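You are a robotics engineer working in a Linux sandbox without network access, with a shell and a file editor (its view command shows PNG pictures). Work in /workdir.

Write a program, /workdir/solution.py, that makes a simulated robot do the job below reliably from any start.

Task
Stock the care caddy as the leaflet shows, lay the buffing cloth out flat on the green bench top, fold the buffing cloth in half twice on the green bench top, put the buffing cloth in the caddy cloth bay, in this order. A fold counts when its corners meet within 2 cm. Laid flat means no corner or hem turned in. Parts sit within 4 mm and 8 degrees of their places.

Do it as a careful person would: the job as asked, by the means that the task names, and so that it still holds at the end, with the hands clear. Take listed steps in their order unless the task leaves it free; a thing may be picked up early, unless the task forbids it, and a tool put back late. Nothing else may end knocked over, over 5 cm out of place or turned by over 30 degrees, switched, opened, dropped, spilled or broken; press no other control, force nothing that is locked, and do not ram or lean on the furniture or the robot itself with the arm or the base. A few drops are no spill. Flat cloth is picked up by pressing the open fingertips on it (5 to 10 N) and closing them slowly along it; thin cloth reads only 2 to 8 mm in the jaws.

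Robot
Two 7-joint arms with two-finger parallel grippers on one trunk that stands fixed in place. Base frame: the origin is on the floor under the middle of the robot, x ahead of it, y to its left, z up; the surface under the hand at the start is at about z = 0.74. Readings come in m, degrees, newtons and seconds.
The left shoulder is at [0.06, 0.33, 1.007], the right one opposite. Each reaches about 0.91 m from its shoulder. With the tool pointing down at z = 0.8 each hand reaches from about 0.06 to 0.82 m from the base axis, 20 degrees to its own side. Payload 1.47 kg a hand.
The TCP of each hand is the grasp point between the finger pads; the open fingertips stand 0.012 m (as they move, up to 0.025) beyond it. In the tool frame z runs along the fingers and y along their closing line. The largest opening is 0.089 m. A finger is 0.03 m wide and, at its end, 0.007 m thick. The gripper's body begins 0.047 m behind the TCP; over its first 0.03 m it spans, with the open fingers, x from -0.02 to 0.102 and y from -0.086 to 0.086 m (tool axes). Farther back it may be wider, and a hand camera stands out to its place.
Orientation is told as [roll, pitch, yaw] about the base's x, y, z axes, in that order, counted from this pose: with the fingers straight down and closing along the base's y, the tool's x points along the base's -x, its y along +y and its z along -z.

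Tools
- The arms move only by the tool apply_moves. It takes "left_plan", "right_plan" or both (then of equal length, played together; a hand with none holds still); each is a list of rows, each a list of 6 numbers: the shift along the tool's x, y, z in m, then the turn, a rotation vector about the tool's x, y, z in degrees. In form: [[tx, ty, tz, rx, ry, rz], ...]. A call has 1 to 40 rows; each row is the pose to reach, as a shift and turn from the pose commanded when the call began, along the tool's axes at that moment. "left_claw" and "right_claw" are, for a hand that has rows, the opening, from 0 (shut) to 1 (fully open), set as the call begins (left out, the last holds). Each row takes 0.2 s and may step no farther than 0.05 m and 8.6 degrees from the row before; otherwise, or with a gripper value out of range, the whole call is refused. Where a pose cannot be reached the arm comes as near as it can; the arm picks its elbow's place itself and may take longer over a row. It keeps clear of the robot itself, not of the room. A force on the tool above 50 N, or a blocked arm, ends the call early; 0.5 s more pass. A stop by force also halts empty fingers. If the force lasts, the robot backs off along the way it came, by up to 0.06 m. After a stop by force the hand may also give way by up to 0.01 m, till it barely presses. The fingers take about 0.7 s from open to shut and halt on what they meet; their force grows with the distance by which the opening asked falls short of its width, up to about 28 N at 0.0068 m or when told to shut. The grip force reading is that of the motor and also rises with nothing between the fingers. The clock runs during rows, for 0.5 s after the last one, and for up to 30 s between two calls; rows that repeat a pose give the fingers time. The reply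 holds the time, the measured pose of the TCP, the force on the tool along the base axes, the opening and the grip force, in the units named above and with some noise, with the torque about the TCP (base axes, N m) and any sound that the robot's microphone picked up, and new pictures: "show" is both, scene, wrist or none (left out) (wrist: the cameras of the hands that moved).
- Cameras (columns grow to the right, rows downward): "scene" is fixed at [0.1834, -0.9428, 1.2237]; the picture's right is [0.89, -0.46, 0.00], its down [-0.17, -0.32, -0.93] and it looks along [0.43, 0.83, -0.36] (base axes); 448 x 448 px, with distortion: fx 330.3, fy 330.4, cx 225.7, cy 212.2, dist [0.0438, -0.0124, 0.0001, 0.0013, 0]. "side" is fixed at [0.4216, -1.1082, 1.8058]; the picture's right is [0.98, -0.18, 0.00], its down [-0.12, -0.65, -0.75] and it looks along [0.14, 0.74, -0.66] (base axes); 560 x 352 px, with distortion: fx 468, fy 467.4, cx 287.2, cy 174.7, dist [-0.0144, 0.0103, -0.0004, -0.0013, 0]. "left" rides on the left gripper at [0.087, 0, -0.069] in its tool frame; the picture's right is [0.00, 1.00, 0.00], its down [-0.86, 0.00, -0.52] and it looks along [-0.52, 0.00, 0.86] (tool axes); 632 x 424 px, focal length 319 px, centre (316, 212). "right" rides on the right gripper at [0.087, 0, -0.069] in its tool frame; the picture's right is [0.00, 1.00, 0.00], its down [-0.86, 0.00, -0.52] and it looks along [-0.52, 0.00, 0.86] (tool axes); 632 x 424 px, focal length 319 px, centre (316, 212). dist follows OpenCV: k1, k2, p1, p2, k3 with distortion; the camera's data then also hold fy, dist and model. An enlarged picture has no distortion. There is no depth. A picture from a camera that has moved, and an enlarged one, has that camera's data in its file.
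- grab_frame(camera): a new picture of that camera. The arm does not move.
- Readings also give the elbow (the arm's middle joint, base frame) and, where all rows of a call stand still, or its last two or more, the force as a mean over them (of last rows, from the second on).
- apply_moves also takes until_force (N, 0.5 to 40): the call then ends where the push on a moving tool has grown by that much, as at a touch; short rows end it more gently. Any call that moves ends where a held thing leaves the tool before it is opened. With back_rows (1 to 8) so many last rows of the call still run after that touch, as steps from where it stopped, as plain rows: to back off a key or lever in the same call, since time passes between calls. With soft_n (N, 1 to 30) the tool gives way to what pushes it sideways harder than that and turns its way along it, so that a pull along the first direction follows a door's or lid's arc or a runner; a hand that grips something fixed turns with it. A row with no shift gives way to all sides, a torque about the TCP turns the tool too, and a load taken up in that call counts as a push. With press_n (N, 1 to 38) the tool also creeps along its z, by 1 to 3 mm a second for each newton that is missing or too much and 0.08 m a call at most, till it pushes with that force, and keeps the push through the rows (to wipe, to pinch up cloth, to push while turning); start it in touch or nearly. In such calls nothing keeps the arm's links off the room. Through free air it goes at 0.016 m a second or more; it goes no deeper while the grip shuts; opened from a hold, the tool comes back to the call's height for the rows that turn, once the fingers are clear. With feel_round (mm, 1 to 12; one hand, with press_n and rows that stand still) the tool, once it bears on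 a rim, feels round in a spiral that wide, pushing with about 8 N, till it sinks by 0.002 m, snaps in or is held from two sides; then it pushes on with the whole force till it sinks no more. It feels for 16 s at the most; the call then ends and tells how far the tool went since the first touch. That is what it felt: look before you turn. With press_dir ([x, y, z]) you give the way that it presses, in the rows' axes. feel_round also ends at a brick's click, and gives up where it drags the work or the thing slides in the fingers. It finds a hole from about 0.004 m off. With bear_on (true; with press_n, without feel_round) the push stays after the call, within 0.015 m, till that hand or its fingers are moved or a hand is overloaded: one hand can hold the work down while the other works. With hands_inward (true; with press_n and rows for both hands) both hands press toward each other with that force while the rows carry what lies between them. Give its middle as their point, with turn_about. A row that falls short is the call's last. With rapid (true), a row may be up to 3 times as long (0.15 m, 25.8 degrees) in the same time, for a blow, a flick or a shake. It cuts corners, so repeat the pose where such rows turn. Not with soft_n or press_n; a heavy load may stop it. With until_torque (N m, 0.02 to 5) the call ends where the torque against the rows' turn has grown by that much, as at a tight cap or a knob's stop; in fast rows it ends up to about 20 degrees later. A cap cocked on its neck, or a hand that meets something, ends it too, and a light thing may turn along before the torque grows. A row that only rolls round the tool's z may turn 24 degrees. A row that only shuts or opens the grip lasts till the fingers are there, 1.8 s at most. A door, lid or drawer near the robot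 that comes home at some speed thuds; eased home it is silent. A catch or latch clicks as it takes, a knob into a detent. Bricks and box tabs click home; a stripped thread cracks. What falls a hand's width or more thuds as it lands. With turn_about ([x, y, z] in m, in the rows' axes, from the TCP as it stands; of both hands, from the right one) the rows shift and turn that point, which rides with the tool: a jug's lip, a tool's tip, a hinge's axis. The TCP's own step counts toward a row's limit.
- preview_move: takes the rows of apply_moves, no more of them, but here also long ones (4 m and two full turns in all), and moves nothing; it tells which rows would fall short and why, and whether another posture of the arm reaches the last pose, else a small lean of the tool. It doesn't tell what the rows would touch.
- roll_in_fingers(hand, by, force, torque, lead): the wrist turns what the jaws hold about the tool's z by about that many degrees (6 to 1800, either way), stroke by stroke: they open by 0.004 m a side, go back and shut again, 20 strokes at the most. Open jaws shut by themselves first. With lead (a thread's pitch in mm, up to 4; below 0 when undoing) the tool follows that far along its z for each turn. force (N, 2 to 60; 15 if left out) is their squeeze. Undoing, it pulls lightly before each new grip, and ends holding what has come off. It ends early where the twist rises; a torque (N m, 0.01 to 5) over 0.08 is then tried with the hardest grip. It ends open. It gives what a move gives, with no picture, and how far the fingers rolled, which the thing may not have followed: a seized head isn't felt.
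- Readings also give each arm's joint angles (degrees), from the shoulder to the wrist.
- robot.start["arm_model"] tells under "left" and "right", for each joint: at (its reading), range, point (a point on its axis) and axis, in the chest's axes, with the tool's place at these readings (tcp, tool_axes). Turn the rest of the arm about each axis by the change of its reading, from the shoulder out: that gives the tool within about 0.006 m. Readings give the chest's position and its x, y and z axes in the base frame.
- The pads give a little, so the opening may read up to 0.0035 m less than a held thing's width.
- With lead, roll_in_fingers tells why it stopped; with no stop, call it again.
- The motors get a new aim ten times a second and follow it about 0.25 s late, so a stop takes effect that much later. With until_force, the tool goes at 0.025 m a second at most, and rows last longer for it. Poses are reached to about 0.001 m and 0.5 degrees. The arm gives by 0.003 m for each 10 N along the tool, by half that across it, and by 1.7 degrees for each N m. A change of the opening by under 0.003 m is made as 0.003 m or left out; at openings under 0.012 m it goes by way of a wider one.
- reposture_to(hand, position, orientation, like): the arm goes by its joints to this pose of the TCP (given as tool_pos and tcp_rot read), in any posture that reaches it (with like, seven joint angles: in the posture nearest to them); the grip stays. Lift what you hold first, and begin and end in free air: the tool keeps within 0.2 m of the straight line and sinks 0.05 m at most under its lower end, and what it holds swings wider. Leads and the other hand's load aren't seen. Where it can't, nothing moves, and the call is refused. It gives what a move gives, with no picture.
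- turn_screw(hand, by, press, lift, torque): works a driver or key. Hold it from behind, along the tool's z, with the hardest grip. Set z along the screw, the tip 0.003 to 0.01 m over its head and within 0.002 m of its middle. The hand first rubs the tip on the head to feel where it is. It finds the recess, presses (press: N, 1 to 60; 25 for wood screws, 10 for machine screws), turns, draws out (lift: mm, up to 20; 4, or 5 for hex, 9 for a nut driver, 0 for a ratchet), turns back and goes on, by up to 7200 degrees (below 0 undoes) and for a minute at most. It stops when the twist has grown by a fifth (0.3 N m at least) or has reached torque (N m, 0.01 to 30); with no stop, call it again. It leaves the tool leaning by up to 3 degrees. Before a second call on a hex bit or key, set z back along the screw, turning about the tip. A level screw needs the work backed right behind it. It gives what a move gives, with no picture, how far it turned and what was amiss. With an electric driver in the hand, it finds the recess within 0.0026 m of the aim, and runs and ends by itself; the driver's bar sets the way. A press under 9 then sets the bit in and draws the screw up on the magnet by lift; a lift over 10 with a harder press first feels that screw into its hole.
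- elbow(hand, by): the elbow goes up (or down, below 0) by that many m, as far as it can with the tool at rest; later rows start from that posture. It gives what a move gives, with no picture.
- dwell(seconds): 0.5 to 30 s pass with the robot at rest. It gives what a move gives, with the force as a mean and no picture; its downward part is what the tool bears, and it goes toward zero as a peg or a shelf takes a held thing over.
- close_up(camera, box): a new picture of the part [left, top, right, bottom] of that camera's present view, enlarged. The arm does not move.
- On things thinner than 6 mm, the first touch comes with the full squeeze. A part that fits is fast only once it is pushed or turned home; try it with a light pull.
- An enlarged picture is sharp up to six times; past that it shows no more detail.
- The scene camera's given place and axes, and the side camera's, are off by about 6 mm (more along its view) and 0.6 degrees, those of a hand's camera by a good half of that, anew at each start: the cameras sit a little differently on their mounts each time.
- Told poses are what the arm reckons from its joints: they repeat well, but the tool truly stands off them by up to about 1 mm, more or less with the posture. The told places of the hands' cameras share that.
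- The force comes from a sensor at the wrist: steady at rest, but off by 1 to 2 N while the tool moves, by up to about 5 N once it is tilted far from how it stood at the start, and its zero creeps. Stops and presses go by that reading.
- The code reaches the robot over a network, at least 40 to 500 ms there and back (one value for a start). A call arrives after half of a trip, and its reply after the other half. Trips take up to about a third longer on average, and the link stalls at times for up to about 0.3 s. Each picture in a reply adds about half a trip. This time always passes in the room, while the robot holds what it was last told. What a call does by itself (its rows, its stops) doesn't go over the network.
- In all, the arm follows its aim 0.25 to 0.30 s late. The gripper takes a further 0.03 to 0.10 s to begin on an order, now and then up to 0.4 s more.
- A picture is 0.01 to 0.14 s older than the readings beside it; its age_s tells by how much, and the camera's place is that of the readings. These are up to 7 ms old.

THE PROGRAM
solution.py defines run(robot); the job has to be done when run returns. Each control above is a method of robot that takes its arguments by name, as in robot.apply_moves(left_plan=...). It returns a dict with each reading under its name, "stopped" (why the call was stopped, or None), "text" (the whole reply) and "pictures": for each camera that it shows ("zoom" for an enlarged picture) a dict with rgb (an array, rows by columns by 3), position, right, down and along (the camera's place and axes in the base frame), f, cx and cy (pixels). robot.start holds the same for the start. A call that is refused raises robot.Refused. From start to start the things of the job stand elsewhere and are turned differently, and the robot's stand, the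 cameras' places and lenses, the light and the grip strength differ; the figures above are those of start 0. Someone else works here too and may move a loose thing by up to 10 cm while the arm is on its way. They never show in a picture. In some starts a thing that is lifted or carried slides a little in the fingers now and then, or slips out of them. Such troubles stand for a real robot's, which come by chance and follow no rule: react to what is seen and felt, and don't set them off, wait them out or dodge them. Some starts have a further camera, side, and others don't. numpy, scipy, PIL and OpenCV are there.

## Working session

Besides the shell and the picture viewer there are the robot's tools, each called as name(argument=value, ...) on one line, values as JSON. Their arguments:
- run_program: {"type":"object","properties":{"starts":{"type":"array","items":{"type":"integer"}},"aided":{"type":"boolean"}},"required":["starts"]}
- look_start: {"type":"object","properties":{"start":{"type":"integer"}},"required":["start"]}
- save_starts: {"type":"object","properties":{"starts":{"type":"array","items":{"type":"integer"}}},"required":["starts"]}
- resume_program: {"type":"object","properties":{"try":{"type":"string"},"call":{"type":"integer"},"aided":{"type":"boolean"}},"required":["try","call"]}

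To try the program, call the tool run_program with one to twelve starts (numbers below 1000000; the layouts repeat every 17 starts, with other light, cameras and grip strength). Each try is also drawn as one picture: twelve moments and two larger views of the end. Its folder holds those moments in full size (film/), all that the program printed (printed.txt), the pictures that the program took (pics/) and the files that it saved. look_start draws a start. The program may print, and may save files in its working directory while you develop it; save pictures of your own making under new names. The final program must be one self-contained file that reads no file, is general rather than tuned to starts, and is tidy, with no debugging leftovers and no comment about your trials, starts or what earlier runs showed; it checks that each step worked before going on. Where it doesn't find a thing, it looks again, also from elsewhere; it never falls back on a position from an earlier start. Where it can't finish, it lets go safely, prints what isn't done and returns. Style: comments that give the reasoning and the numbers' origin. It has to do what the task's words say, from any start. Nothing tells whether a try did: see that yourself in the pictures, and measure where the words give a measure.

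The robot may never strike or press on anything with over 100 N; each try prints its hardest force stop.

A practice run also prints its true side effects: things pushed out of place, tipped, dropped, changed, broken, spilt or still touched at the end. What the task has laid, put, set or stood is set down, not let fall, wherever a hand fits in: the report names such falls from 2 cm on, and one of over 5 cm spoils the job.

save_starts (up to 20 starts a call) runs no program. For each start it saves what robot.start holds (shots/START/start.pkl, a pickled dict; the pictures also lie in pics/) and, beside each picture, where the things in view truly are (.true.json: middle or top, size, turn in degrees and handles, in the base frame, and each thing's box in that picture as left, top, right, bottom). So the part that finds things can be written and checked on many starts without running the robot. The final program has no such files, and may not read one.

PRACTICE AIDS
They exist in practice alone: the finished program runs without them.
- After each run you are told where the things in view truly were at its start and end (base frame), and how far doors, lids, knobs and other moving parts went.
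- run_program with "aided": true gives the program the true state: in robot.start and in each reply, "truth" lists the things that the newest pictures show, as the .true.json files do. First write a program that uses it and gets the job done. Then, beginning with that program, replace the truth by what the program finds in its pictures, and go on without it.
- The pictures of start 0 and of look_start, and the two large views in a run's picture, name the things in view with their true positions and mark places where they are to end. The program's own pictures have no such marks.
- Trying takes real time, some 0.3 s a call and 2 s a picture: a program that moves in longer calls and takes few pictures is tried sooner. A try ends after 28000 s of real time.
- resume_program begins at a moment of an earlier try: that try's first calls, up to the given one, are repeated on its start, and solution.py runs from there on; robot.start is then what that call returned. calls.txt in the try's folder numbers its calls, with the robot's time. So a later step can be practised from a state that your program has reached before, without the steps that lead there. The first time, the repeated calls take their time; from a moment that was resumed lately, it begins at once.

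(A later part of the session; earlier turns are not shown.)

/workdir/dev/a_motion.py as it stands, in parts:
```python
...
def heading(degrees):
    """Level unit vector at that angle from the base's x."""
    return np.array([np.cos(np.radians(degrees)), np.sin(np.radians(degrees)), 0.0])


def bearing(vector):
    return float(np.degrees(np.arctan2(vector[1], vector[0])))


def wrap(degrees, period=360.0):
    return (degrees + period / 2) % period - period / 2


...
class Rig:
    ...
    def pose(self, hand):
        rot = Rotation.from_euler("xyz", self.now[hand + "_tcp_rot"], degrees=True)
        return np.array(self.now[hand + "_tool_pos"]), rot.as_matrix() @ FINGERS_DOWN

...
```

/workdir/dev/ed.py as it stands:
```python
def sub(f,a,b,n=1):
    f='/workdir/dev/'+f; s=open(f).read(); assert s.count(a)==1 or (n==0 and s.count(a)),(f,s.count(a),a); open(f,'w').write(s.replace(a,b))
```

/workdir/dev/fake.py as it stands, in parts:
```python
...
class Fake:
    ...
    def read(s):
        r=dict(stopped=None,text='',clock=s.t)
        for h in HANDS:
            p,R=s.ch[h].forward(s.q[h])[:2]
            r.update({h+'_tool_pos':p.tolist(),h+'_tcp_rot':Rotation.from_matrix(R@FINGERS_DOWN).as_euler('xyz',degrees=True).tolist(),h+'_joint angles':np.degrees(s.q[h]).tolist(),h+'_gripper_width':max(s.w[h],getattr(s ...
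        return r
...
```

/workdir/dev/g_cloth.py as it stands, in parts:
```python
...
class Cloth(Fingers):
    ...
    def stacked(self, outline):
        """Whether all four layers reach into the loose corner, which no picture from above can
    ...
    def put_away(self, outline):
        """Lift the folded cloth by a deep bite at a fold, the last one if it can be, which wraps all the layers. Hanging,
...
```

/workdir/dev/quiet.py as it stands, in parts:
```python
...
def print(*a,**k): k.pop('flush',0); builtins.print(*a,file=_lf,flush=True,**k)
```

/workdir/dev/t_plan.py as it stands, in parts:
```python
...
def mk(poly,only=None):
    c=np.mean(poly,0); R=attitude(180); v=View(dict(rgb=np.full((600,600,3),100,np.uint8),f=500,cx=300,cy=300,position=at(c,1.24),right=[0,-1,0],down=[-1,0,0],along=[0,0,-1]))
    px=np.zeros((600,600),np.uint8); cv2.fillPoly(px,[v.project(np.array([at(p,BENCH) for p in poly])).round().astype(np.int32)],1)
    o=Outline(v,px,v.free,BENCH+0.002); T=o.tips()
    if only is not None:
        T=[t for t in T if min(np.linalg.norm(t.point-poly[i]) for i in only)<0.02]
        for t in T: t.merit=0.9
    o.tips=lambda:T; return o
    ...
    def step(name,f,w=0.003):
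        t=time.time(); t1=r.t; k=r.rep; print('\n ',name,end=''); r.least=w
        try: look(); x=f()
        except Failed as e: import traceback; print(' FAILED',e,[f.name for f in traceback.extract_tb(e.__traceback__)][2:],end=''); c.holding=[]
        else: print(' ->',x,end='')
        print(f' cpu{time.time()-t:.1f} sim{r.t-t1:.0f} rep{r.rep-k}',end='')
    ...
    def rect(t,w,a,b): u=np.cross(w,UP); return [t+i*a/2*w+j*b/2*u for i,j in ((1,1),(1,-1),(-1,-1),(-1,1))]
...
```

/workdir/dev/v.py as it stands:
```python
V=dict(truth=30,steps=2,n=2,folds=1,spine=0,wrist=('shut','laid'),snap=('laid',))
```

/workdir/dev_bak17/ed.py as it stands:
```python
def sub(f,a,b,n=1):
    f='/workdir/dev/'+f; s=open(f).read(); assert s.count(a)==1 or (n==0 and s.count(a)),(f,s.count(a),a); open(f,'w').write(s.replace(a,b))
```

```bash
cd /workdir && sed -n 430,900p dev/g_cloth.py
```

```text
        return tips

    # -- finding two corners of a hem -----------------------------------------------------
    def trails(self, hand):
        """Ways for the fingertips to trail the hanging cloth across the bench, the best first."""
        high, head = BENCH + self.DRAWN + 0.02, at((max(self.near + 0.19, 0.5), self.right + 0.315), BENCH + 0.016)
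        tail = at((max(self.near + 0.08, 0.42), self.right - 0.035), high)
        if hand == "right":
            return [[at(self.middle + (0, 0.1, 0), high), at(tail + (0.05, 0.05, 0), head[2])]]
        return [[tail, head - (0.06, 0, 0)]]

    def draw_out(self, outline):
        """One hand lifts the cloth by what looks most like a corner, and trails it across the bench.
        The left one keeps its hold then; the right one only brings it within the other's reach."""
        def rating(tip):
            tries = sum(np.linalg.norm(tip.point - point) < 0.02 for point in self.spent)
            return tip.merit + 3 * np.linalg.norm(tip.point - outline.centre) - 1.5 * tries

        places = [(tip.point, bearing(tip.inward), tip.merit) for tip in sorted(self.tips(outline), key=rating, reverse=True)]
        for hand in HANDS:
            self.bench.park(OTHER[hand])
            for (place, inward, merit), trail, askew in itertools.product(places[:5] + [(outline.centre, 0, 0)],
                                                                          self.trails(hand), (0, 45, -45, 90)):
                point = outline.bite(place, inward + askew, self.BITE)
                if point is None:
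                    continue
                point[2] = self.bench.caddy.height(point)
                points = [point, at(point, BENCH + 0.2)] + trail
                routes = [self.route(hand, points, inward + askew + side, wrap(170 - inward - askew - side)) for side in (90, -90)]
                plan = self.plan({hand: sorted(filter(None, routes), key=lambda path: round(path[1][1][2, 2], 1))})
                if plan is None:
                    continue
                self.debug("trail", [], place, (askew / 1e3, merit, len(trail) / 1e3))
                self.spent.append(place)
                if self.pinch(*plan, self.LIGHT):
                    self.way, self.cornered = unit(at(trail[-1] - trail[0], 0)), [hand] * bool(merit > 0.5)
                    self.joins, self.opened = 0, False
                    self.moved(at(trail[-1] - 0.19 * self.way, BENCH))
                    self.carry(part_of(plan[0], 2, None), step=0.04)
                    self.debug("trailed", [hand])
                    if hand == "right":
                        self.set_down()
                return
        raise Failed("no hand can get at the cloth")

    def take_second(self, outline):
        """One hand holds the cloth, which has trailed behind it. What trailed farthest is one of its own corners,
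        and lies smooth: the other hand takes that, and both lay it down. Hung from any point and such a corner,
        the cloth lands as a triangle. Its apex is the corner next to that one, so the second time they have a hem."""
        (keeper,), taker, self.joins = self.holding, OTHER[self.holding[0]], self.joins + 1
        held = at(self.fingertip(keeper), outline.z)
        tips = sorted((tip for tip in outline.tips() if np.linalg.norm(tip.point - held) > 0.165),
                      key=lambda tip: (tip.point - held) @ self.way - 0.08 * tip.merit)
        self.debug("drawn", [keeper], *[(tip.merit, np.linalg.norm(tip.point - held), (held - tip.point) @ self.way) for tip in tips[:4]])
        for tip in tips[:2] if self.held() and outline.area < 0.64 * SIDE ** 2 and self.joins < 6 else ():
            tries = sum(np.linalg.norm(tip.point - point) < 0.03 for point in self.spent)
            plan = tries < 2 and (held - tip.point) @ self.way > 0.09 and self.join_plan(outline, tip)
            if plan:
                paths, joints = plan
                self.debug("join", [], tip.point, (tip.merit,))
                self.spent.append(tip.point)
                self.carry({keeper: paths[keeper][1:2]})
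                self.rig.swing_elbow(keeper, joints[keeper])
                if self.pinch({taker: paths[taker]}, joints, self.LIGHT, thickest=1.0 if tries else self.SINGLE):
                    self.cornered.append(taker)
                    self.stretch_and_lay(paths)
                return
        self.bench.park(taker)
        if self.rest and self.held():
            self.unroll(self.rest)
        self.set_down()

    def join_plan(self, outline, tip):
        """A plan for the free hand to take that tip, and for both to lay the cloth; or None."""
        rig, (keeper,), taker = self.rig, self.holding, OTHER[self.holding[0]]
        held, yaw = at(self.fingertip(keeper), BENCH + 0.012), bearing(-rig.pose(keeper)[1][:, 0])
        line = bearing(tip.point - held) + 180 * (keeper == "right")        # from the left hand to the right one
        if self.rest and np.linalg.norm(tip.point - held) < 0.3:
            twist, courses = self.twist(tip, line), self.courses(heading(0))
            closings = [self.closing(tip, line, askew) + twist for askew in (0, 45)]
        else:
            # The half of the triangle that hangs nearer to the robot will lie on top. The pleat is made along its hem.
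            twist, end = 0, np.clip(self.near + 0.21, 0.53, 0.65)
            courses = [(self.edge, end - back, 0.18) for back in (0, 0.03)]       # 0.18 m of a triangle hang
            courses += [(max(end - back - 0.22, self.near - 0.02), end - back) for back in (0, 0.03)]
            closings = [line + by * (1 if taker == "right" else -1) for by in (-45, 0, 90)]
        pinches = [(outline.bite(tip.point, closing, self.BITE), closing) for closing in closings]
        pinches = sorted((p for p in pinches if p[0] is not None), key=lambda p: max(np.linalg.norm(p[0] - tip.point), 0.052))
        for (pinch, closing), least in itertools.product(pinches, (0, 10)):
            lean = {"partner": line + 180 * (taker == "right") + twist, "least": least} if least else {}
            if not self.plan({keeper: [[rig.pose(keeper)] * 2], taker: self.routes(taker, [at(pinch, BENCH)], closing, **lean)}):
                continue
            ends, turned = {keeper: held, taker: at(pinch, BENCH)}, wrap(-90 - line)
            for course in courses:
                points = self.lay_points([ends[hand] for hand in HANDS], *course)
                taking = self.routes(taker, points[taker], closing, turned - twist, **lean)
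                keeping = (self.route(keeper, points[keeper], yaw, turned + by, (0.01, 0.02)) for by in (0, 35, -35))
                plan = taking and self.plan({keeper: [path[1:2] + path[1:] for path in keeping if path], taker: taking})
                if plan:
                    return plan
        return None

    # -- laying it out flat -----------------------------------------------------------
    def pairs(self, outline):
        """Pairs of tips that may be the ends of a hem, one for the left hand and one for the right; the likeliest first."""
        rated, mostly_open = [], outline.area > 0.6 * SIDE ** 2
        for a, b in itertools.permutations(self.tips(outline), 2):
            way, length = unit(b.point - a.point), np.linalg.norm(b.point - a.point)
            if way[1] > 0.15 or length < 0.16:
                continue
            angles = np.degrees(np.arccos(np.clip([a.inward @ way, -b.inward @ way], -1, 1)))
            angles *= np.sign(cross2(way, np.array([a.inward, b.inward]))) * np.sign(cross2(way, outline.centre - a.point))
            across = cross2(way, outline.points - a.point[:2])
            beyond = min(across.max(), -across.min())       # a hem has all of the cloth on one side
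            hem = np.exp(-(max(abs(length - 0.28) - 0.02, 0) / 0.03) ** 2 - (((angles - 45) / 40) ** 2).sum() - (beyond / 0.05) ** 2)
            merits = (0.1 + a.merit) * (0.1 + b.merit)
            if mostly_open:
                # Laid by its near hem, it is turned over, and what was tucked under
                # comes out. A side that lies straight and is short ends at a fold.
                merits *= (1 - 0.7 * unit((a.point + b.point) / 2 - outline.centre)[0]) * np.interp(length, (0.245, 0.275), (0.15, 1))
            tries = sum(np.linalg.norm(tip.point - point) < 0.03 for tip in (a, b) for point in self.spent)
            if hem > 0.01 if mostly_open else hem > 0.15 and max(a.merit, b.merit) > 0.5 and tries < 2:
                rated.append((merits * hem * 0.6 ** tries * (1 - 0.3 * way[1]), a, b))
        return [pair for _, *pair in sorted(rated, key=lambda r: -r[0])]

    def courses(self, way):
        """Courses on which to lay the cloth along that way, the best first: the x at which it begins to
        come down, and the x at which the fingertips land. As far apart as what hangs, they land it taut."""
        courses = [(self.near + back, self.near + back + travel) for back, travel in ((0, 0.25), (0, 0.22), (0.02, 0.2), (0.03, 0.16))]
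        if way[0] < 0:
            return [(end + 0.06, start + 0.08) for start, end in courses]
        return [(self.edge, self.near + 0.25), (self.edge, self.near + 0.22)] + courses

    def lay_points(self, pinches, start, end, hanging=HANGING):
        """Where the fingertips go that pinch at these points. Side by side they lift
        the cloth till it hangs free, and trail it on that course into its place."""
        left, right = pinches
        way, lap = np.sign(end - start), start < self.front
        stages = [(max(start, self.near), self.HANGING + 0.028)]
        stages += [(start, self.HANGING + 0.028), (start, hanging - 0.05)] if lap else [(start + 0.005 * way, self.HANGING + 0.01)]
        stages += [(end, max(self.HANGING - abs(end - start), 0) + 0.035), (end, 0.016), (end + 0.075 * way, 0.009)]
        span = np.linalg.norm(right - left) * heading(90)
        y = self.right + 0.015 - max(span[1] - 0.26, 0) / 2
        stages = [np.array([x, y - self.aside * (x < end), BENCH + z]) for x, z in stages]
        shift = stages[0] + span / 2 - (left + right) / 2
        return {hand: [point, at(point + 0.25 * shift, BENCH + 0.12)] + [stage + side * span for stage in stages]
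                for hand, point, side in zip(HANDS, pinches, (1, 0))}

    @staticmethod
    def twist(tip, line):
        """By how much the hem at an own corner runs off the line between the hands."""
        return (tip.merit > 0.3) * np.clip(wrap(bearing(tip.inward) - line - 45, 90), -30, 30)

    @staticmethod
    def closing(tip, line, askew):
        """The heading along which the fingers close at an end of a hem. Pleats that run along the hem
        let the cloth hang as a plain sheet; the more they are `askew` to it, the more they turn its sides in."""
        return line + np.copysign(90 - askew, wrap(bearing(tip.inward) - line, 180))

    def lay_plan(self, outline, tips, askew, course):
        """A plan for laying the cloth by these tips, or None."""
        line = bearing(tips[1].point - tips[0].point)
        twists = [self.twist(tip, line) for tip in tips]
        closings = [self.closing(tip, line, askew) + twist for tip, twist in zip(tips, twists)]
        pinches = [outline.bite(tip.point, closing, self.BITE) for tip, closing in zip(tips, closings)]
        if any(point is None for point in pinches):
            return None
        points = self.lay_points([at(point, BENCH) for point in pinches], *course)
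        close = np.linalg.norm(pinches[1] - pinches[0]) < 0.215 and askew == 0      # upright, the wrists need that much
        routes = {}
        for hand, closing, twist, partner in zip(HANDS[::-1], closings[::-1], twists[::-1], (line + 180, line)):
            lean = {"partner": partner + twist, "least": 10} if close else {}
            routes[hand] = self.routes(hand, points[hand], closing, wrap(-90 - line) - twist, **lean)
            if not routes[hand]:
                return None
        return self.plan(routes)

    def lay_out(self, outline):
        """Take a hem in both hands, draw it taut, and lay the cloth down. False if no hem shows or none is in reach."""
        for a, b in self.pairs(outline)[:5]:
            way = heading(180 * (cross2(b.point - a.point, outline.centre - a.point) < 0))
            for askew, course in itertools.product((0, 45), self.courses(way)):
                plan = self.lay_plan(outline, (a, b), askew, course)
                if plan is not None:
                    self.debug("chose", [], a.point, b.point, (a.merit, b.merit), (askew / 1e3, way[0] / 1e3, abs(course[1] - course[0])))
                    self.spent += [a.point, b.point]
                    # Where it lies double, a light pinch may get the top layer alone, and the rest falls open.
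                    opened = outline.area > 0.6 * SIDE ** 2
                    if self.pinch(*plan, self.PRESS if opened else self.LIGHT):
                        self.opened, self.joins = opened, 0
                        self.cornered = [hand for merit, hand in sorted(zip((a.merit, b.merit), HANDS)) if merit > 0.5 and not opened]
                        self.stretch_and_lay(plan[0])
                    return True
        return False

    def stretch_and_lay(self, paths):
        """Lift the cloth; the left hand draws it taut, as far as the wall lets it; then both lay it
        down. Unless they have a hem between them, a hand that has a corner keeps its hold."""
        rig, (pos, rot) = self.rig, paths["left"][3]
        self.moved(self.middle)
        self.way = heading(180 * (paths["right"][-1][0][0] < paths["right"][3][0][0]))

        def widened(by):
            return {"left": [(p + (0, by, 0), r) for p, r in paths["left"][3:]], "right": paths["right"][3:]}

        def possible(paths):
            return all(self.clear(pose, 0.02) for pose in paths["left"][-3:]) and rig.rehearse(paths, choices=4)

        self.carry(part_of(paths, 2, 4), step=0.03)
        most = min(1.3 * SIDE - (pos[1] - paths["right"][3][0][1]), 0.2)
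        most = next((by for by in np.arange(most, 0, -0.02) if possible(widened(by))), 0.0)
        if most and self.held() and rig.prepare({"left": widened(most)["left"][:1]}):
            rig.go("left", pos + (0, most, 0), rot, step=0.005, until_force=2.0)
        self.debug("stretched", HANDS)
        # Eased by 4 mm, the hem lands straight but not under strain.
        paths = widened(max(rig.pose("left")[0][1] - pos[1] - 0.004, 0))
        rig.prepare(paths)
        self.carry(part_of(paths, 0, -2), step=0.03)
        self.carry(part_of(paths, -2, -1))
        cornered = [hand for hand in self.cornered if self.PLEAT < rig.opening(hand) < self.SINGLE + 0.001]
        hem = len(cornered) == 2 and np.linalg.norm(self.fingertip("left") - self.fingertip("right")) < SIDE - 0.01
        self.cornered = [] if hem else cornered[-1:]
        self.rest = {hand: paths[hand] for hand in self.cornered}
        self.unroll({hand: paths[hand] for hand in HANDS if hand not in self.cornered})

    def shift(self, outline, leeway):
        """Slide the cloth into its place and square it up, under two fingertips set
        wide apart. False if it is there, give or take the leeway (twice that toward the open sides)."""
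        centre, _, angle = cv2.minAreaRect(outline.points.astype(np.float32))
        off = np.array([outline.points.min(0) + SIDE / 2, outline.points.max(0) - SIDE / 2]) - self.middle[:2]
        if self.shifts > 2 or off[0].min() > -leeway and off[1].max() < 2 * leeway:
            return False
        centre, turned, opening = at(centre, BENCH), -wrap(angle, 90), 0.07
        way = unit(self.middle - centre)
        # They stand ahead of its middle, so that most of it is pulled.
        for ahead, closing in itertools.product((0.06, 0), (90 - turned / 2, -turned / 2)):
            points = [centre + ahead * way, self.middle + turn(UP, np.radians(turned)) @ (ahead * way)]
            plan = self.plan_for_one(points, closing, turned, (opening, opening), turning=(1, 2))
            if plan is not None:
                (hand, (_, start, end)), = plan[0].items()
                self.debug("shift", [], self.middle - centre, (turned / 1e3,))
                self.spot, self.shifts = self.middle, self.shifts + 1
                self.press_on(*plan, bite=opening, press=5)
                self.rig.go(hand, self.rig.pose(hand)[0] + end[0] - start[0], end[1], step=0.01, degrees=3, anyway=True, press_n=5)
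                self.lift_off()
                return True
        return False

    def wipe(self, outline):
        """Wipe out what hems show turned in, two at once if both hands get there. One finger holds the cloth
        down; the other goes outward as the hand opens, meets the hem and pushes it over. That draws ridges
        out too. False if nothing shows but where it was wiped in vain, or if it was twice in a row."""
        vain = [places for places, area in self.wiped if outline.area < area + 0.015 * SIDE ** 2]
        flaps = [(point, way) for point, way in outline.flaps()
                 if len(vain) < 2 and all(np.linalg.norm(point - outline.middle - place) > 0.05 for place in sum(vain, []))]
        options = [dict(zip(HANDS, pair)) for pair in itertools.permutations(flaps[:4], 2) if pair[0][0][1] > pair[1][0][1] + 0.17]
        options += [{hand: flap} for flap in flaps for hand in HANDS[::-1]]
        openings = (0.013, 0.033, 0.052, 0.068, 0.08, FULL_OPENING)
        for aside, strokes in itertools.product((0, 35, -35), options):
            routes = {hand: self.routes(hand, [at(point + by * heading(way + aside), BENCH) for by in (0, 0.038)], way + aside,
                                        openings=(openings[0], openings[-1])) for hand, (point, way) in strokes.items()}
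            if "right" not in strokes and routes["left"]:
                self.bench.park("right")
            plan = self.plan(routes)
            if plan is not None:
                self.debug("wipe", [], *[(*point[:2], (way + aside) / 1e3) for point, way in strokes.values()])
                self.wiped.append(([point - outline.middle for point, _ in strokes.values()], outline.area))
                stays = {hand: -heading(way + aside) for hand, (_, way) in strokes.items()}
                higher, steep = self.variant("higher", (0.0012, 0.03))

                def tipped(hand, opening):
                    """So that the finger that holds bears more than the one that wipes."""
                    return turn(np.cross(UP, stays[hand]), min(higher / (opening + 0.007), steep)) @ plan[0][hand][1][1]

                paths = {hand: [(pos + tip_length(0.01) * (rot - tipped(hand, 0))[:, 2], tipped(hand, 0)) for pos, rot in path[:2]]
                         for hand, path in plan[0].items()}
                self.press_on(paths, plan[1], bite=openings[0], press=5)
                self.slide(stays, openings, 5, tipped)
                self.lift_off()
                return True
        return False

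    # -- folding and putting away -------------------------------------------------------
    def fold(self, outline):
        """Both hands pinch up the cloth's middle line at its ends, so each corner hangs straight below a hand. They draw the
        halves up over the bench's edge, which combs them together, and trail them down. Then the fold faces away from the robot."""
        hanging, middles = self.HANGING / 2, outline.middles()
        high, end = hanging + 0.03, self.near + hanging + 0.015
        stages = [(self.edge, high), (self.edge, hanging - 0.04), (end, 0.035), (end, 0.016), (end + 0.045, 0.01)]
        lines = [pair for ends in (middles[0::2], middles[1::2]) for pair in (ends, ends[::-1])]
        for left, right in sorted(((a, b) for a, b in lines if (a - b)[1] > -0.05), key=lambda ends: (ends[1] - ends[0])[1]):
            line, half = unit(left - right), np.linalg.norm(left - right) / 2 - 0.017       # the fingers stand just within the sides
            # The half that will lie beneath is given a little more, which it takes up in the bend at the fingertips.
            centre, turned = at((left + right) / 2 + 0.001 * np.cross(UP, line), BENCH), wrap(90 - bearing(line))
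            course = [at((x, self.right + 0.02 + half - self.aside * (x < end)), BENCH + z) for x, z in stages]
            course = [centre, centre + high * UP, (centre + high * UP + course[0]) / 2] + course
            across = [line, line, unit(line + heading(90))] + [heading(90)] * len(stages)
            plan = self.plan({hand: self.routes(hand, [point + side * way for point, way in zip(course, across)], -turned, turned, turning=(2, 4))
                              for hand, side in zip(HANDS, (half, -half))})
            if plan is not None:
                self.debug("fold", [], (turned / 1e3,))
                if self.pinch(*plan, self.PRESS):
                    self.spines = [heading(0)]
                    self.lay_fold(plan[0], course[-2])
                return True
        return False

    def fold_again(self, outline):
        """One hand pinches up the strip at the middle of its fold, where the two layers are tied, and lays it as in `fold`.
        Their own weight nests them. A second hand at the open side would squeeze the inner one out."""
        edge, out = outline.side(self.spines[0])
        hanging = (SIDE - self.WIDE) / 2
        high, end = hanging + self.variant("high2", 0.03), self.near + hanging + 0.035
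        # The fingers keep low over the edge: the stiff lower half would bulge forward, if they left it room.
        stages = [(self.edge, high), (self.edge, 0.026), (self.front, 0.016), (end - 0.03, 0.016), (end, 0.027), (end + 0.053, 0.025)]
        lean = self.variant("lean2", 16)
        for side in sorted((90, -90), key=lambda side: abs(wrap(side - bearing(out)))):
            turned = wrap(side - bearing(out))
            # The hand leans outward, so that the fingertips bear on the fold with their corners.
            point = at(edge - (0.007 if lean else 0.011) * out + self.variant("bias2", 0.001) * heading(180 - turned), BENCH)
            course = [at((x, self.right + 0.1 + 0.06 * heading(side)[1] - self.aside * (x < end - 0.03)), BENCH + z) for x, z in stages]
            plan = self.plan_for_one([point, point + high * UP, (point + high * UP + course[0]) / 2] + course, -turned, turned,
                                     (self.WIDE, 0.02), partner=bearing(-out) if lean else None, least=lean, turning=(2, 4))
            if plan is not None:
                self.debug("again", [], (turned / 1e3, side / 1e3))
                if self.pinch_double(*plan):
                    self.spines = [heading(side), heading(0)]
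                    self.lay_fold(plan[0], course[-2] - 0.04 * heading(side))
                return True
        return False

    def lay_fold(self, paths, landing):
        self.folds += 1
        self.moved(at(landing - (0.05, 0, 0), BENCH))
        self.carry(part_of(paths, 2, -2), step=0.03)
        self.carry(part_of(paths, -2, -1))
        self.unroll(paths, pat=True)

    def put_away(self, outline):
        """Lift the folded cloth by a deep bite at a fold, the last one if it can be, which wraps all the layers. Hanging,
        they fan out. So their hems are drawn over the caddy's rim, which combs them together, and trailed into the bay.
        It comes in from the front, where the opening hand stays clear of the bottles."""
        self.bench.check_caddy()
        caddy = self.bench.caddy
        bay, way = caddy.point(Caddy.BAY, Caddy.BAY_FLOOR), heading(np.degrees(caddy.pose[2]))
        taken = self.variant("taken3", 0.055)
        rim, end, hanging = at(bay - Caddy.BAY_HALF * way, Caddy.TOP), bay + (SIDE / 4 - taken) * way, SIDE / 2 - taken
        comb = rim + (hanging - self.variant("lap", 0.015)) * UP
        # At the end of its reach, the hand cannot open with both fingertips down.
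        for spine, (spread, raised) in itertools.product(self.spines[::-1], ((taken, 0), (0.025, 0.006))):
            edge, out = outline.side(spine)
            points = [self.scoop_point(edge, -out, taken), edge - (taken + 0.02) * out + 0.06 * UP,
                      edge - (taken + 0.06) * out + (hanging + 0.045) * UP, comb - 0.05 * way, comb + 0.04 * way,
                      rim + (hanging + 0.003) * (0.8 * way + 0.6 * UP), end - 0.015 * way + 0.045 * UP, end + spread / 2 * way + raised * UP]
            # It turns when the cloth hangs free.
            plan = self.plan_for_one(points, bearing(out), wrap(bearing(way) - bearing(out)), (taken + self.BESIDE, spread), turning=(3, 4))
            if plan is not None:
                (hand, path), = plan[0].items()
                self.debug("away", [], edge, (len(plan[0].get("left", ())) / 1e3, bearing(out) / 1e3))
                if self.scoop(plan, {hand: -out}, taken, 4):
                    self.moved(bay)
                    self.carry({hand: path[2:-1] + [(path[-1][0] - spread / 2 * way + 0.012 * UP, path[-1][1])]})
                    self.debug("laid", self.holding)
                    self.rig.grip(hand, 0, rows=4, press_n=3)
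                    self.slide({hand: -way}, np.linspace(0.005, spread, 4), 3)
                    self.lift_off()
                return True
        return False

    def in_bay(self, outline):
        caddy = self.bench.caddy
        local = (np.c_[outline.points, np.zeros(len(outline.points))] - caddy.point(Caddy.BAY, 0)) @ turn(UP, caddy.pose[2])
        return np.abs(local).max() < Caddy.BAY_HALF + 0.002

    # -- the whole of it ----------------------------------------------------------------
    def advance(self, outline):
        """Make the move that this look calls for. True if none is left."""
        folds = self.folds or 0
        if self.holding:
            self.take_second(outline)
            return False
        if self.neat(outline, folds) and (folds < 2 or self.stacked(outline)):
            if folds == 2 and self.in_bay(outline):
                return True
            if not folds and self.shift(outline, 0.022):
                return False
            self.folds, self.misses = folds, self.misses + 1
            moved = self.misses < 5 and (self.fold, self.fold_again, self.put_away)[folds](outline)
        else:
            moved = (folds < 2 and outline.area > (0.72 if self.opened else 0.85) * SIDE ** 2 / 2 ** folds
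                     and (not folds and self.shift(outline, 0.04) or self.wipe(outline)))
        if not moved:       # a fold that came out untidy, or lies out of reach, is opened and laid flat again
            if folds and outline.area < 1.15 * SIDE ** 2 / 2 ** folds:
                self.known = self.loose_corners(outline)
            self.folds = None
            if not (self.lay_out(outline) or outline.area > 0.6 * SIDE ** 2 and self.shift(outline, 0.022)):
                self.draw_out(outline)
        return False

    def stow(self):
        for _ in range(self.variant("rounds", 60)):
            try:
                outline = self.look()
                self.debug("sides", [], outline)
                if self.advance(outline):
                    return
            except (Failed, self.rig.robot.Refused) as trouble:
                print(f"With the cloth: {trouble}.")
                self.set_down()
                self.bench.stand_back()
        self.set_down()
        raise Failed("the cloth is not folded and in its bay")
```

```bash
cd /workdir && cat dev/c1.py dev/c2.py dev/h_run.py dev/r1.py dev/quiet.py; cat mk.sh vv.sh; cat dev/t_plan.py
```

```text
VAR={}
def _snap(s,tag):
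    g=s.rig; cam='side' if 'side' in g.robot.start['pictures'] or getattr(g,'hasside',False) else 'scene'
    if not hasattr(g,'sv'): g.sv=View(g.robot.start['pictures'].get(cam) or g.call('grab_frame',camera=cam)['pictures'][cam])
    hs=list(s.holding) or None
    c=np.mean([s.fingertip(h) for h in hs],0) if hs else s.spot.copy(); c=(c+at(s.middle,(c[2]+BENCH)/2))/2
    u=g.sv.project(c); r=g.sv.f*0.22/np.linalg.norm(c-g.sv.pos); H,W=g.sv.rgb.shape[:2]
    u=np.clip(u,[1.5*r,r],[W-1.5*r,H-r])
    p=g.call('close_up',camera=cam,box=[int(u[0]-1.5*r),int(u[1]-r),int(u[0]+1.5*r),int(u[1]+r)])['pictures']['zoom']
    pickle.dump(dict(pic=p,truth=dict(g.truth)),open(f'x{g.n:03d}_{tag}.pkl','wb'))
class TimeUp(Exception): pass
def _cd(s,tag,hands,*a):
    r=s.rig.now; f=lambda v:np.round(np.array(v)*1e3).astype(int).tolist()
    if tag=='sides':
        o=a[0]; q,stray=o.quadrangle(); t=s.rig.truth.get('buffing cloth')
        print(f"#{s.rig.n} t={r['clock']:.0f} LOOK folds={s.folds} open={o.area/SIDE**2:.2f} whole={o.whole} bay={int(s.in_bay(o))} neat={int(_neat(s,o,s.folds or 0))} sides",f(np.linalg.norm(q-np.roll(q,1,0),axis=1)),'stray',f(stray),'mid',f(o.centre[:2]),*(['truth',f(t['own_corners']),t['lies_open'],t['top_z'],'apart',_apart(t['own_corners'],s.folds)] if t else []))
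        if time.time()-s.rig.t0>VAR.get('real',1e9): raise TimeUp()
        return
    if tag not in ('carried','open','op','up'): print(f"#{s.rig.n} t={r['clock']:.0f} {tag}",*[f"{h[0]}{f(s.fingertip(h))} yaw{bearing(-s.rig.pose(h)[1][:,0])%360:.0f} ln{np.degrees(np.arccos(-s.rig.pose(h)[1][2,2])):.0f} sw{np.degrees(Chain.swivel(s.rig.chain[h].forward(s.rig.joints()[h])[2])):.0f} F{r[h+'_wrist_force']} w{r[h+'_gripper_width']*1e3:.1f}" for h in hands],*[f(x) for x in a])
    if tag in SNAP and s.folds: _snap(s,tag)
    if tag in WRIST and s.folds:
        for h in hands:
            p=s.rig.call('close_up',camera=h,box=[211,190,421,330] if tag!="laid" else [106,100,526,380])['pictures']['zoom']; pickle.dump(dict(pic=p),open(f'w{s.rig.n:03d}_{tag}_{h[0]}.pkl','wb')); print('    tc',f(s.rig.truth['buffing cloth']['own_corners']))
SNAP=(); WRIST=()
Fingers.debug=_cd; Fingers.variant=lambda s,k,d:VAR.get(k,d)
_neat=Cloth.neat
def _tneat(s,o,folds):
    t=s.rig.truth.get('buffing cloth')
    if not folds or not t or not VAR.get('truth'): return _neat(s,o,folds)
    return _apart(t['own_corners'],folds)<=VAR['truth'] and abs(o.area/SIDE**2*2**folds-1)<0.2
Cloth.neat=_tneat
def run(robot):
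    b=Bench(robot); g=b.rig
    try:
        b.look_round(); print('cad',b.caddy.pose*[1e3,1e3,57.3],round(b.caddy.misfit,2),[p.key for p in b.parts if p.pose is None],b.front,g.wall_y)
        Stocker(b).stock()
    except Exception: print(traceback.format_exc()[-900:])
    try:
        print('CLOTH',g.n); c=Cloth(b)
        while True:
            c.stow(); print('DONE')
            if not VAR.get('loop'): break
            c.folds=None
    except TimeUp: c.set_down()
    except Exception: print(traceback.format_exc()[-900:])
    b.stand_back()
    print('rt',round(time.time()-g.t0),g.now['clock'],[p.key for p in b.parts if not p.seated])

def _apart(C,folds):
    C=np.array(C); D=cdist(C,C)*1e3
    return round(D.max()) if folds==2 else round(min(max(D[0,1],D[2,3]),max(D[0,3],D[1,2]))) if folds==1 else ''
_rng=np.random.default_rng()
def _var(s,k,d):
    v=VAR.get(k,d)
    if isinstance(v,list):
        v=v[_rng.integers(len(v))]; print('   var',k,v)
    return v
Fingers.variant=_var
_tips=Cloth.tips
def _ttips(s,o):
    t=s.rig.truth.get('buffing cloth')
    if t and VAR.get('known') and not len(s.known):
        s.known=np.array(t['own_corners']); r=_tips(s,o); s.known=[]; return r
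    return _tips(s,o)
Cloth.tips=_ttips
_stacked=Cloth.stacked
def _tst(s,o):
    r=_stacked(s,o); print('   stacked',r); return True
Cloth.stacked=_tst
def _apart(C,folds):
    C=np.array(C); D=cdist(C,C)*1e3
    return round(D.max()) if folds==2 else round(min(max(D[0,1],D[2,3]),max(D[0,3],D[1,2]))) if folds==1 else ''


# ---------------------------------------------------------------------------
# The job
# ---------------------------------------------------------------------------
def run(robot):
    bench = Bench(robot)
    try:
        bench.look_round()
        Stocker(bench).stock()
        Cloth(bench).stow()
    except (Failed, robot.Refused) as trouble:
        print(f"Not done: {trouble}.")
    for hand in HANDS:
        bench.park(hand)
def _tr(s,g):
    t=s.rig.truth.get(g.part.name)
    if not t: return ''
    f,a=g.part_at(*s.rig.pose('right')); return (np.array(t['centre'])-f-a[:,2]*g.part.shape.height/2)@s.rig.pose('right')[1]*1e3,t['tilt']
def _d0(s,L):
    g=L['grasp']; print(f"#{s.rig.n} {g.part.key} up={g.part.upright()} yaw{g.yaw} p{g.pitch} sure={g.part.sure:.2f} low",(L['pose'][0]-g.part.pose[0])@L['rot']*1e3,round(L['agreed'],2),L['stopped'] or '')
def _d(s,L):
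    g=L['grasp']; print(f"     held w={s.rig.opening('right')} dy={s.dy*1e3:.1f}",L['values']*[1e3,57.3],'match %.2f still %.2f'%(L['match'],L['still']),'true',*_tr(s,g))
def _d2(s,L):
    g=L['grasp']; f=g.part_at(*s.rig.pose('right'))[0]; print('     in:',L['miss'][:2]*1e3,(f-L['seat'])*1e3,'misfit',round(s.bench.misfit,2),'t',s.rig.now['clock'])
Stocker.debug=_d; Stocker.debug2=_d2; Stocker.debug0=_d0
def run(robot):
    b=Bench(robot)
    try:
        b.look_round(); print('cad',b.caddy.pose*[1e3,1e3,57.3],round(b.caddy.misfit,2),[p.key for p in b.parts if p.pose is None])
        Stocker(b).stock()
    except Exception: print(traceback.format_exc()[-600:])
    print('rt',round(time.time()-b.rig.t0),b.rig.now['clock'],[p.key for p in b.parts if not p.seated])
# all prints go to a file, not to the reply
import builtins
_lf=open('log.txt','w')
def print(*a,**k): k.pop('flush',0); builtins.print(*a,file=_lf,flush=True,**k)
#!/bin/sh
cd /workdir/dev && cat [a-h]_*.py dbg.py "$@" > ../solution.py && python3 -m py_compile ../solution.py && wc -l ../solution.py
#!/bin/sh
echo "V=dict($2)" > /workdir/dev/v.py; cd /workdir; ./mk.sh quiet.py r1.py c1.py res.py v.py $1 >/dev/null
import os
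exec(open('/workdir/dev/fake.py').read())
VAR=eval(os.environ.get("VAR","{'left':2}")); Cloth.variant=lambda s,k,d:VAR.get(k,d)
def dbg(s,tag,hands,*a):
    if tag in('chose','fold','away','wipe','again','trail','join','shift'): print(' ',tag,*[(np.array(x)*1e3).round().astype(int).tolist() for x in (a if tag=='wipe' else a[-1:])],end='')
    if tag=='stretched': print(' span%.2f'%(s.rig.pose('left')[0][1]-s.rig.pose('right')[0][1]),end='')
    if tag in('shut','scoop','laid','trailed'): print('  ',*[f"{h[0]}:yaw{bearing(-s.rig.pose(h)[1][:,0])%360:.0f} ln{np.degrees(np.arccos(-s.rig.pose(h)[1][2,2])):.0f} sw{np.degrees(Chain.swivel(s.rig.chain[h].forward(s.rig.joints()[h])[2])):.0f}" for h in hands],end='')
Cloth.debug=dbg
def mk(poly,only=None):
    c=np.mean(poly,0); R=attitude(180); v=View(dict(rgb=np.full((600,600,3),100,np.uint8),f=500,cx=300,cy=300,position=at(c,1.24),right=[0,-1,0],down=[-1,0,0],along=[0,0,-1]))
    px=np.zeros((600,600),np.uint8); cv2.fillPoly(px,[v.project(np.array([at(p,BENCH) for p in poly])).round().astype(np.int32)],1)
    o=Outline(v,px,v.free,BENCH+0.002); T=o.tips()
    if only is not None:
        T=[t for t in T if min(np.linalg.norm(t.point-poly[i]) for i in only)<0.02]
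        for t in T: t.merit=0.9
    o.tips=lambda:T; return o
Bench.recheck_caddy=lambda s,v:True; hand_view0=hand_view
def hand_view(rig,hand,reply=None): return hand_view0(rig,hand,reply) if reply else hand_view0(rig,hand,rig.robot.start)
W=os.environ.get('W','dlwf')
for n in map(int,sys.argv[1:]):
    r,b,g=setup(n); c=Cloth(b); print('\nstart',n,round(c.front,3),round(c.right,3),b.leaflet,end='')
    def look():
        h=c.hover(c.spot); P=g.pose(h); print(' view',h[0],(P[0]+P[1]@CAMERA_AT-c.spot)[:2].round(2),end='')
    def step(name,f,w=0.003):
        t=time.time(); t1=r.t; k=r.rep; print('\n ',name,end=''); r.least=w
        try: look(); x=f()
        except Failed as e: import traceback; print(' FAILED',e,[f.name for f in traceback.extract_tb(e.__traceback__)][2:],end=''); c.holding=[]
        else: print(' ->',x,end='')
        print(f' cpu{time.time()-t:.1f} sim{r.t-t1:.0f} rep{r.rep-k}',end='')
    h=at(r.T['buffing cloth']['centre'],BENCH); m=c.middle; S=SIDE/2
    H=[h+(0.03,0.12,0),h+(-0.06,0.02,0),h+(-0.02,-0.1,0),h+(0.06,-0.02,0)]
    if 'd' in W:
        for k,sd in ((0,1),(1,-1),(2,1),(3,-1),('bay',1)):
            bay=b.caddy.point(Caddy.BAY,BENCH)
            step('draw',lambda:c.draw_out(mk(H,[k]) if k!='bay' else mk([bay+0.07*np.array(v) for v in ((1,1,0),(1,-1,0),(-1,-1,0),(-1,1,0))],[2])))
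            if not c.holding: continue
            hd=at(c.fingertip('left'),BENCH); u=c.way; t=hd-0.35*u; v=np.cross(UP,u)*sd; B=hd-0.2*u+0.07*v; t=t+(k==2)*0.07*u+0.02*v
            D=[hd,B,t,t+0.15*u-0.05*v]
            step('tail',lambda:c.take_second(mk(D,[2])))
            if c.holding==['right']:
                p=at(c.fingertip('right'),BENCH); A=p+((-0.2,0.17,0),(-0.25,0.09,0))[k==2]
                step('apex',lambda:c.take_second(mk([p+(0.02,-0.03,0),p+(0.02,0.35,0),A],[2])))
            print(' holding',c.holding,end=''); c.set_down()
    C=[m+(-S,S,0),m+(-S,-S,0),m+(S,-S,0),m+(S,S,0)]
    for nm,only in (('near',(0,1)),('far',(2,3)))*('l' in W): step(nm,lambda:c.lay_out(mk(C,only)))
    def rect(t,w,a,b): u=np.cross(w,UP); return [t+i*a/2*w+j*b/2*u for i,j in ((1,1),(1,-1),(-1,-1),(-1,1))]
    def wp(fl):
        o=mk(C); o.flaps=lambda:fl; c.wiped=[]; return c.wipe(o)
    def sh(o): c.shifts=0; return c.shift(o,0.022)
    if 's' in W:
        for d,a in (((-0.07,0,0),0),((0.08,0.04,0),10),((0,-0.04,0),-20),((0.05,0.1,0),30)): step('shift',lambda:sh(mk(rect(m+d,heading(a),SIDE,SIDE))))
    if 'w' in W:
        step('wipefar',lambda:wp([(m+(S-0.08,s*(S-0.04),0),0) for s in (1,-1)]))
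        step('wipenear',lambda:wp([(m+(-S+0.06,s*(S-0.04),0),180) for s in (1,-1)]))
        for i in range(4): step('wipec%d'%i,lambda:wp([(m+0.72*(C[i]-m),bearing(C[i]-m))]))
    if 'f' in W:
      for a in eval(os.environ.get('A','[0]')):
        w=heading(a); c.folds=0; step('fold1',lambda:c.fold(mk(rect(m+(float(os.environ.get('DX',0)),0,0),w,SIDE,SIDE))))
        if c.folds==1: step('fold2',lambda:c.fold_again(mk(rect(c.spot,heading(a/2),S,SIDE))),0.006)
        if c.folds==2: step('bay',lambda:c.put_away(mk(rect(c.spot,w,S,S))),0.01)
```

```bash
cd /workdir/dev && cat > /tmp/e1.py <<'EOF'
exec(open('/workdir/dev/ed.py').read())
sub('g_cloth.py',"""        for side in sorted((90, -90), key=lambda side: abs(wrap(side - bearing(out)))):
""","""        for side in self.variant("sides", (-90, 90)):
""")
sub('g_cloth.py',"""self.right + 0.1 + 0.06 * heading(side)[1] - self.aside""","""self.right + 0.135 + 0.025 * heading(side)[1] - self.aside""")
sub('t_plan.py',"""        if c.folds==2: step('bay',lambda:c.put_away(mk(rect(c.spot,w,S,S))),0.01)""","""        if c.folds==2:
            step('felt',lambda:c.stacked(mk(rect(c.spot,w,S,S))),0.0)
            step('bay',lambda:c.put_away(mk(rect(c.spot,w,S,S))),0.01)
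            step('felt',lambda:c.stacked(mk(rect(c.spot,heading(np.degrees(b.caddy.pose[2])),S,S))),0.0)""")
sub('t_plan.py',"""    if tag=='stretched':""","""    if tag=='felt': print(' FELT',end='')
    if tag=='stretched':""")
EOF
python3 /tmp/e1.py && cd /workdir && ./mk.sh && (W=f python3 dev/t_plan.py 7 10 12 > /tmp/o1 2>&1 & W=f python3 dev/t_plan.py 15 0 1 > /tmp/o2 2>&1; wait; cat /tmp/o1 /tmp/o2)
```

```text
2912 ../solution.py

start 7 0.278 0.114 [ 0.745 -0.06  -0.007]
  fold1 view r [-0.06 -0.11]  fold [0]   l:yaw270 ln0 sw-39 r:yaw270 ln0 sw-0   l:yaw270 ln0 sw-28 r:yaw270 ln0 sw-1 -> True cpu1.2 sim29 rep1
  fold2 view r [ 0.02 -0.07]  again [-90, -90]   l:yaw180 ln16 sw-46   l:yaw90 ln16 sw-29 -> True cpu1.3 sim49 rep5
  felt view r [ 0.02 -0.07] FELT -> True cpu1.3 sim30 rep2
  bay view r [ 0.02 -0.07]  away [0, 0]   r:yaw270 ln2 sw-1   r:yaw270 ln0 sw5 -> True cpu1.2 sim45 rep2
  felt view r [ 0.03 -0.  ] FELT -> True cpu0.4 sim21 rep1
start 10 0.428 0.014 [ 0.885 -0.14   0.232]
  fold1 view r [-0.06 -0.03]  fold [0]   l:yaw270 ln0 sw-53 r:yaw270 ln0 sw-0   l:yaw270 ln0 sw-50 r:yaw270 ln0 sw-0 -> True cpu1.0 sim30 rep1
  fold2 view r [0.02 0.01]  again [-90, -90]   l:yaw180 ln16 sw-61   l:yaw90 ln16 sw-51 -> True cpu1.2 sim46 rep3
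  felt view r [0.02 0.01] FELT -> True cpu0.7 sim27 rep2
  bay view r [0.02 0.01]  away [0, 0]   r:yaw270 ln10 sw-4   r:yaw270 ln0 sw5 -> True cpu2.3 sim39 rep1
  felt view r [0.03 0.  ] FELT -> True cpu0.5 sim21 rep1
start 12 0.278 0.214 [0.72  0.064 0.314]
  fold1 view r [-0.06 -0.19]  fold [0]   l:yaw270 ln0 sw-35 r:yaw270 ln0 sw0   l:yaw270 ln0 sw-28 r:yaw270 ln0 sw-0 -> True cpu2.2 sim31 rep2
  fold2 view r [ 0.02 -0.15]  again [-90, -90]   l:yaw180 ln16 sw-46   l:yaw90 ln16 sw-30 -> True cpu2.0 sim49 rep5
  felt view r [ 0.03 -0.24] FELT -> True cpu2.8 sim32 rep3
  bay view r [ 0.03 -0.24]  away [9, 0]   l:yaw270 ln2 sw-24   l:yaw270 ln0 sw-51 -> True cpu3.0 sim53 rep5
  felt view r [ 0.03 -0.  ] FELT -> True cpu0.5 sim26 rep2
start 15 0.228 0.064 [0.654 0.028 0.105]
  fold1 view r [ 0.02 -0.07]  fold [0]   l:yaw270 ln0 sw-44 r:yaw270 ln0 sw0   l:yaw270 ln0 sw-37 r:yaw270 ln0 sw-1 -> True cpu1.1 sim30 rep1
  fold2 view r [ 0.02 -0.07]  again [-90, -90]   l:yaw180 ln16 sw-45   l:yaw90 ln16 sw-32 -> True cpu1.2 sim45 rep3
  felt view r [ 0.02 -0.07] FELT -> True cpu0.8 sim32 rep3
  bay view r [ 0.02 -0.07]  away [0, 0]   r:yaw270 ln2 sw-1   r:yaw270 ln0 sw5 -> True cpu1.0 sim45 rep2
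  felt view r [0.03 0.  ] FELT -> True cpu0.4 sim19 rep0
start 0 0.278 0.014 [ 0.762 -0.12   0.247]
  fold1 view r [ 0.03 -0.08]  fold [0]   l:yaw270 ln0 sw-41 r:yaw270 ln0 sw-0   l:yaw270 ln0 sw-39 r:yaw270 ln0 sw-1 -> True cpu1.1 sim32 rep2
  fold2 view r [ 0.03 -0.08]  again [-90, -90]   r:yaw180 ln16 sw-2   r:yaw90 ln16 sw5 -> True cpu0.8 sim37 rep0
  felt view r [ 0.03 -0.08] FELT -> True cpu0.6 sim26 rep2
  bay view r [ 0.03 -0.08]  away [0, 0]   r:yaw270 ln2 sw-5   r:yaw270 ln0 sw2 -> True cpu1.0 sim45 rep2
  felt view r [ 0.03 -0.  ] FELT -> True cpu0.4 sim19 rep0
start 1 0.378 0.014 [ 0.827 -0.004  0.382]
  fold1 view r [-0.06 -0.03]  fold [0]   l:yaw270 ln0 sw-33 r:yaw270 ln0 sw0   l:yaw270 ln0 sw-42 r:yaw270 ln0 sw-1 -> True cpu1.3 sim35 rep4
  fold2 view r [ 0.03 -0.08]  again [-90, -90]   l:yaw180 ln16 sw-61   l:yaw90 ln16 sw-51 -> True cpu1.2 sim48 rep4
  felt view r [ 0.03 -0.08] FELT -> True cpu0.7 sim33 rep4
  bay view r [ 0.03 -0.08]  away [0, 0]   r:yaw270 ln2 sw-1   r:yaw270 ln0 sw5 -> True cpu1.5 sim45 rep2
  felt view r [ 0.03 -0.  ] FELT -> True cpu0.3 sim21 rep1
```

```bash
cd /workdir && sed -i "s/print('   stacked',r); return True/print('   stacked',r); return r/" dev/c2.py && echo "VAR.update(loop=1,real=2400)" > dev/v.py; ./mk.sh quiet.py r1.py c1.py c2.py v.py
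```

```text
3007 ../solution.py
```

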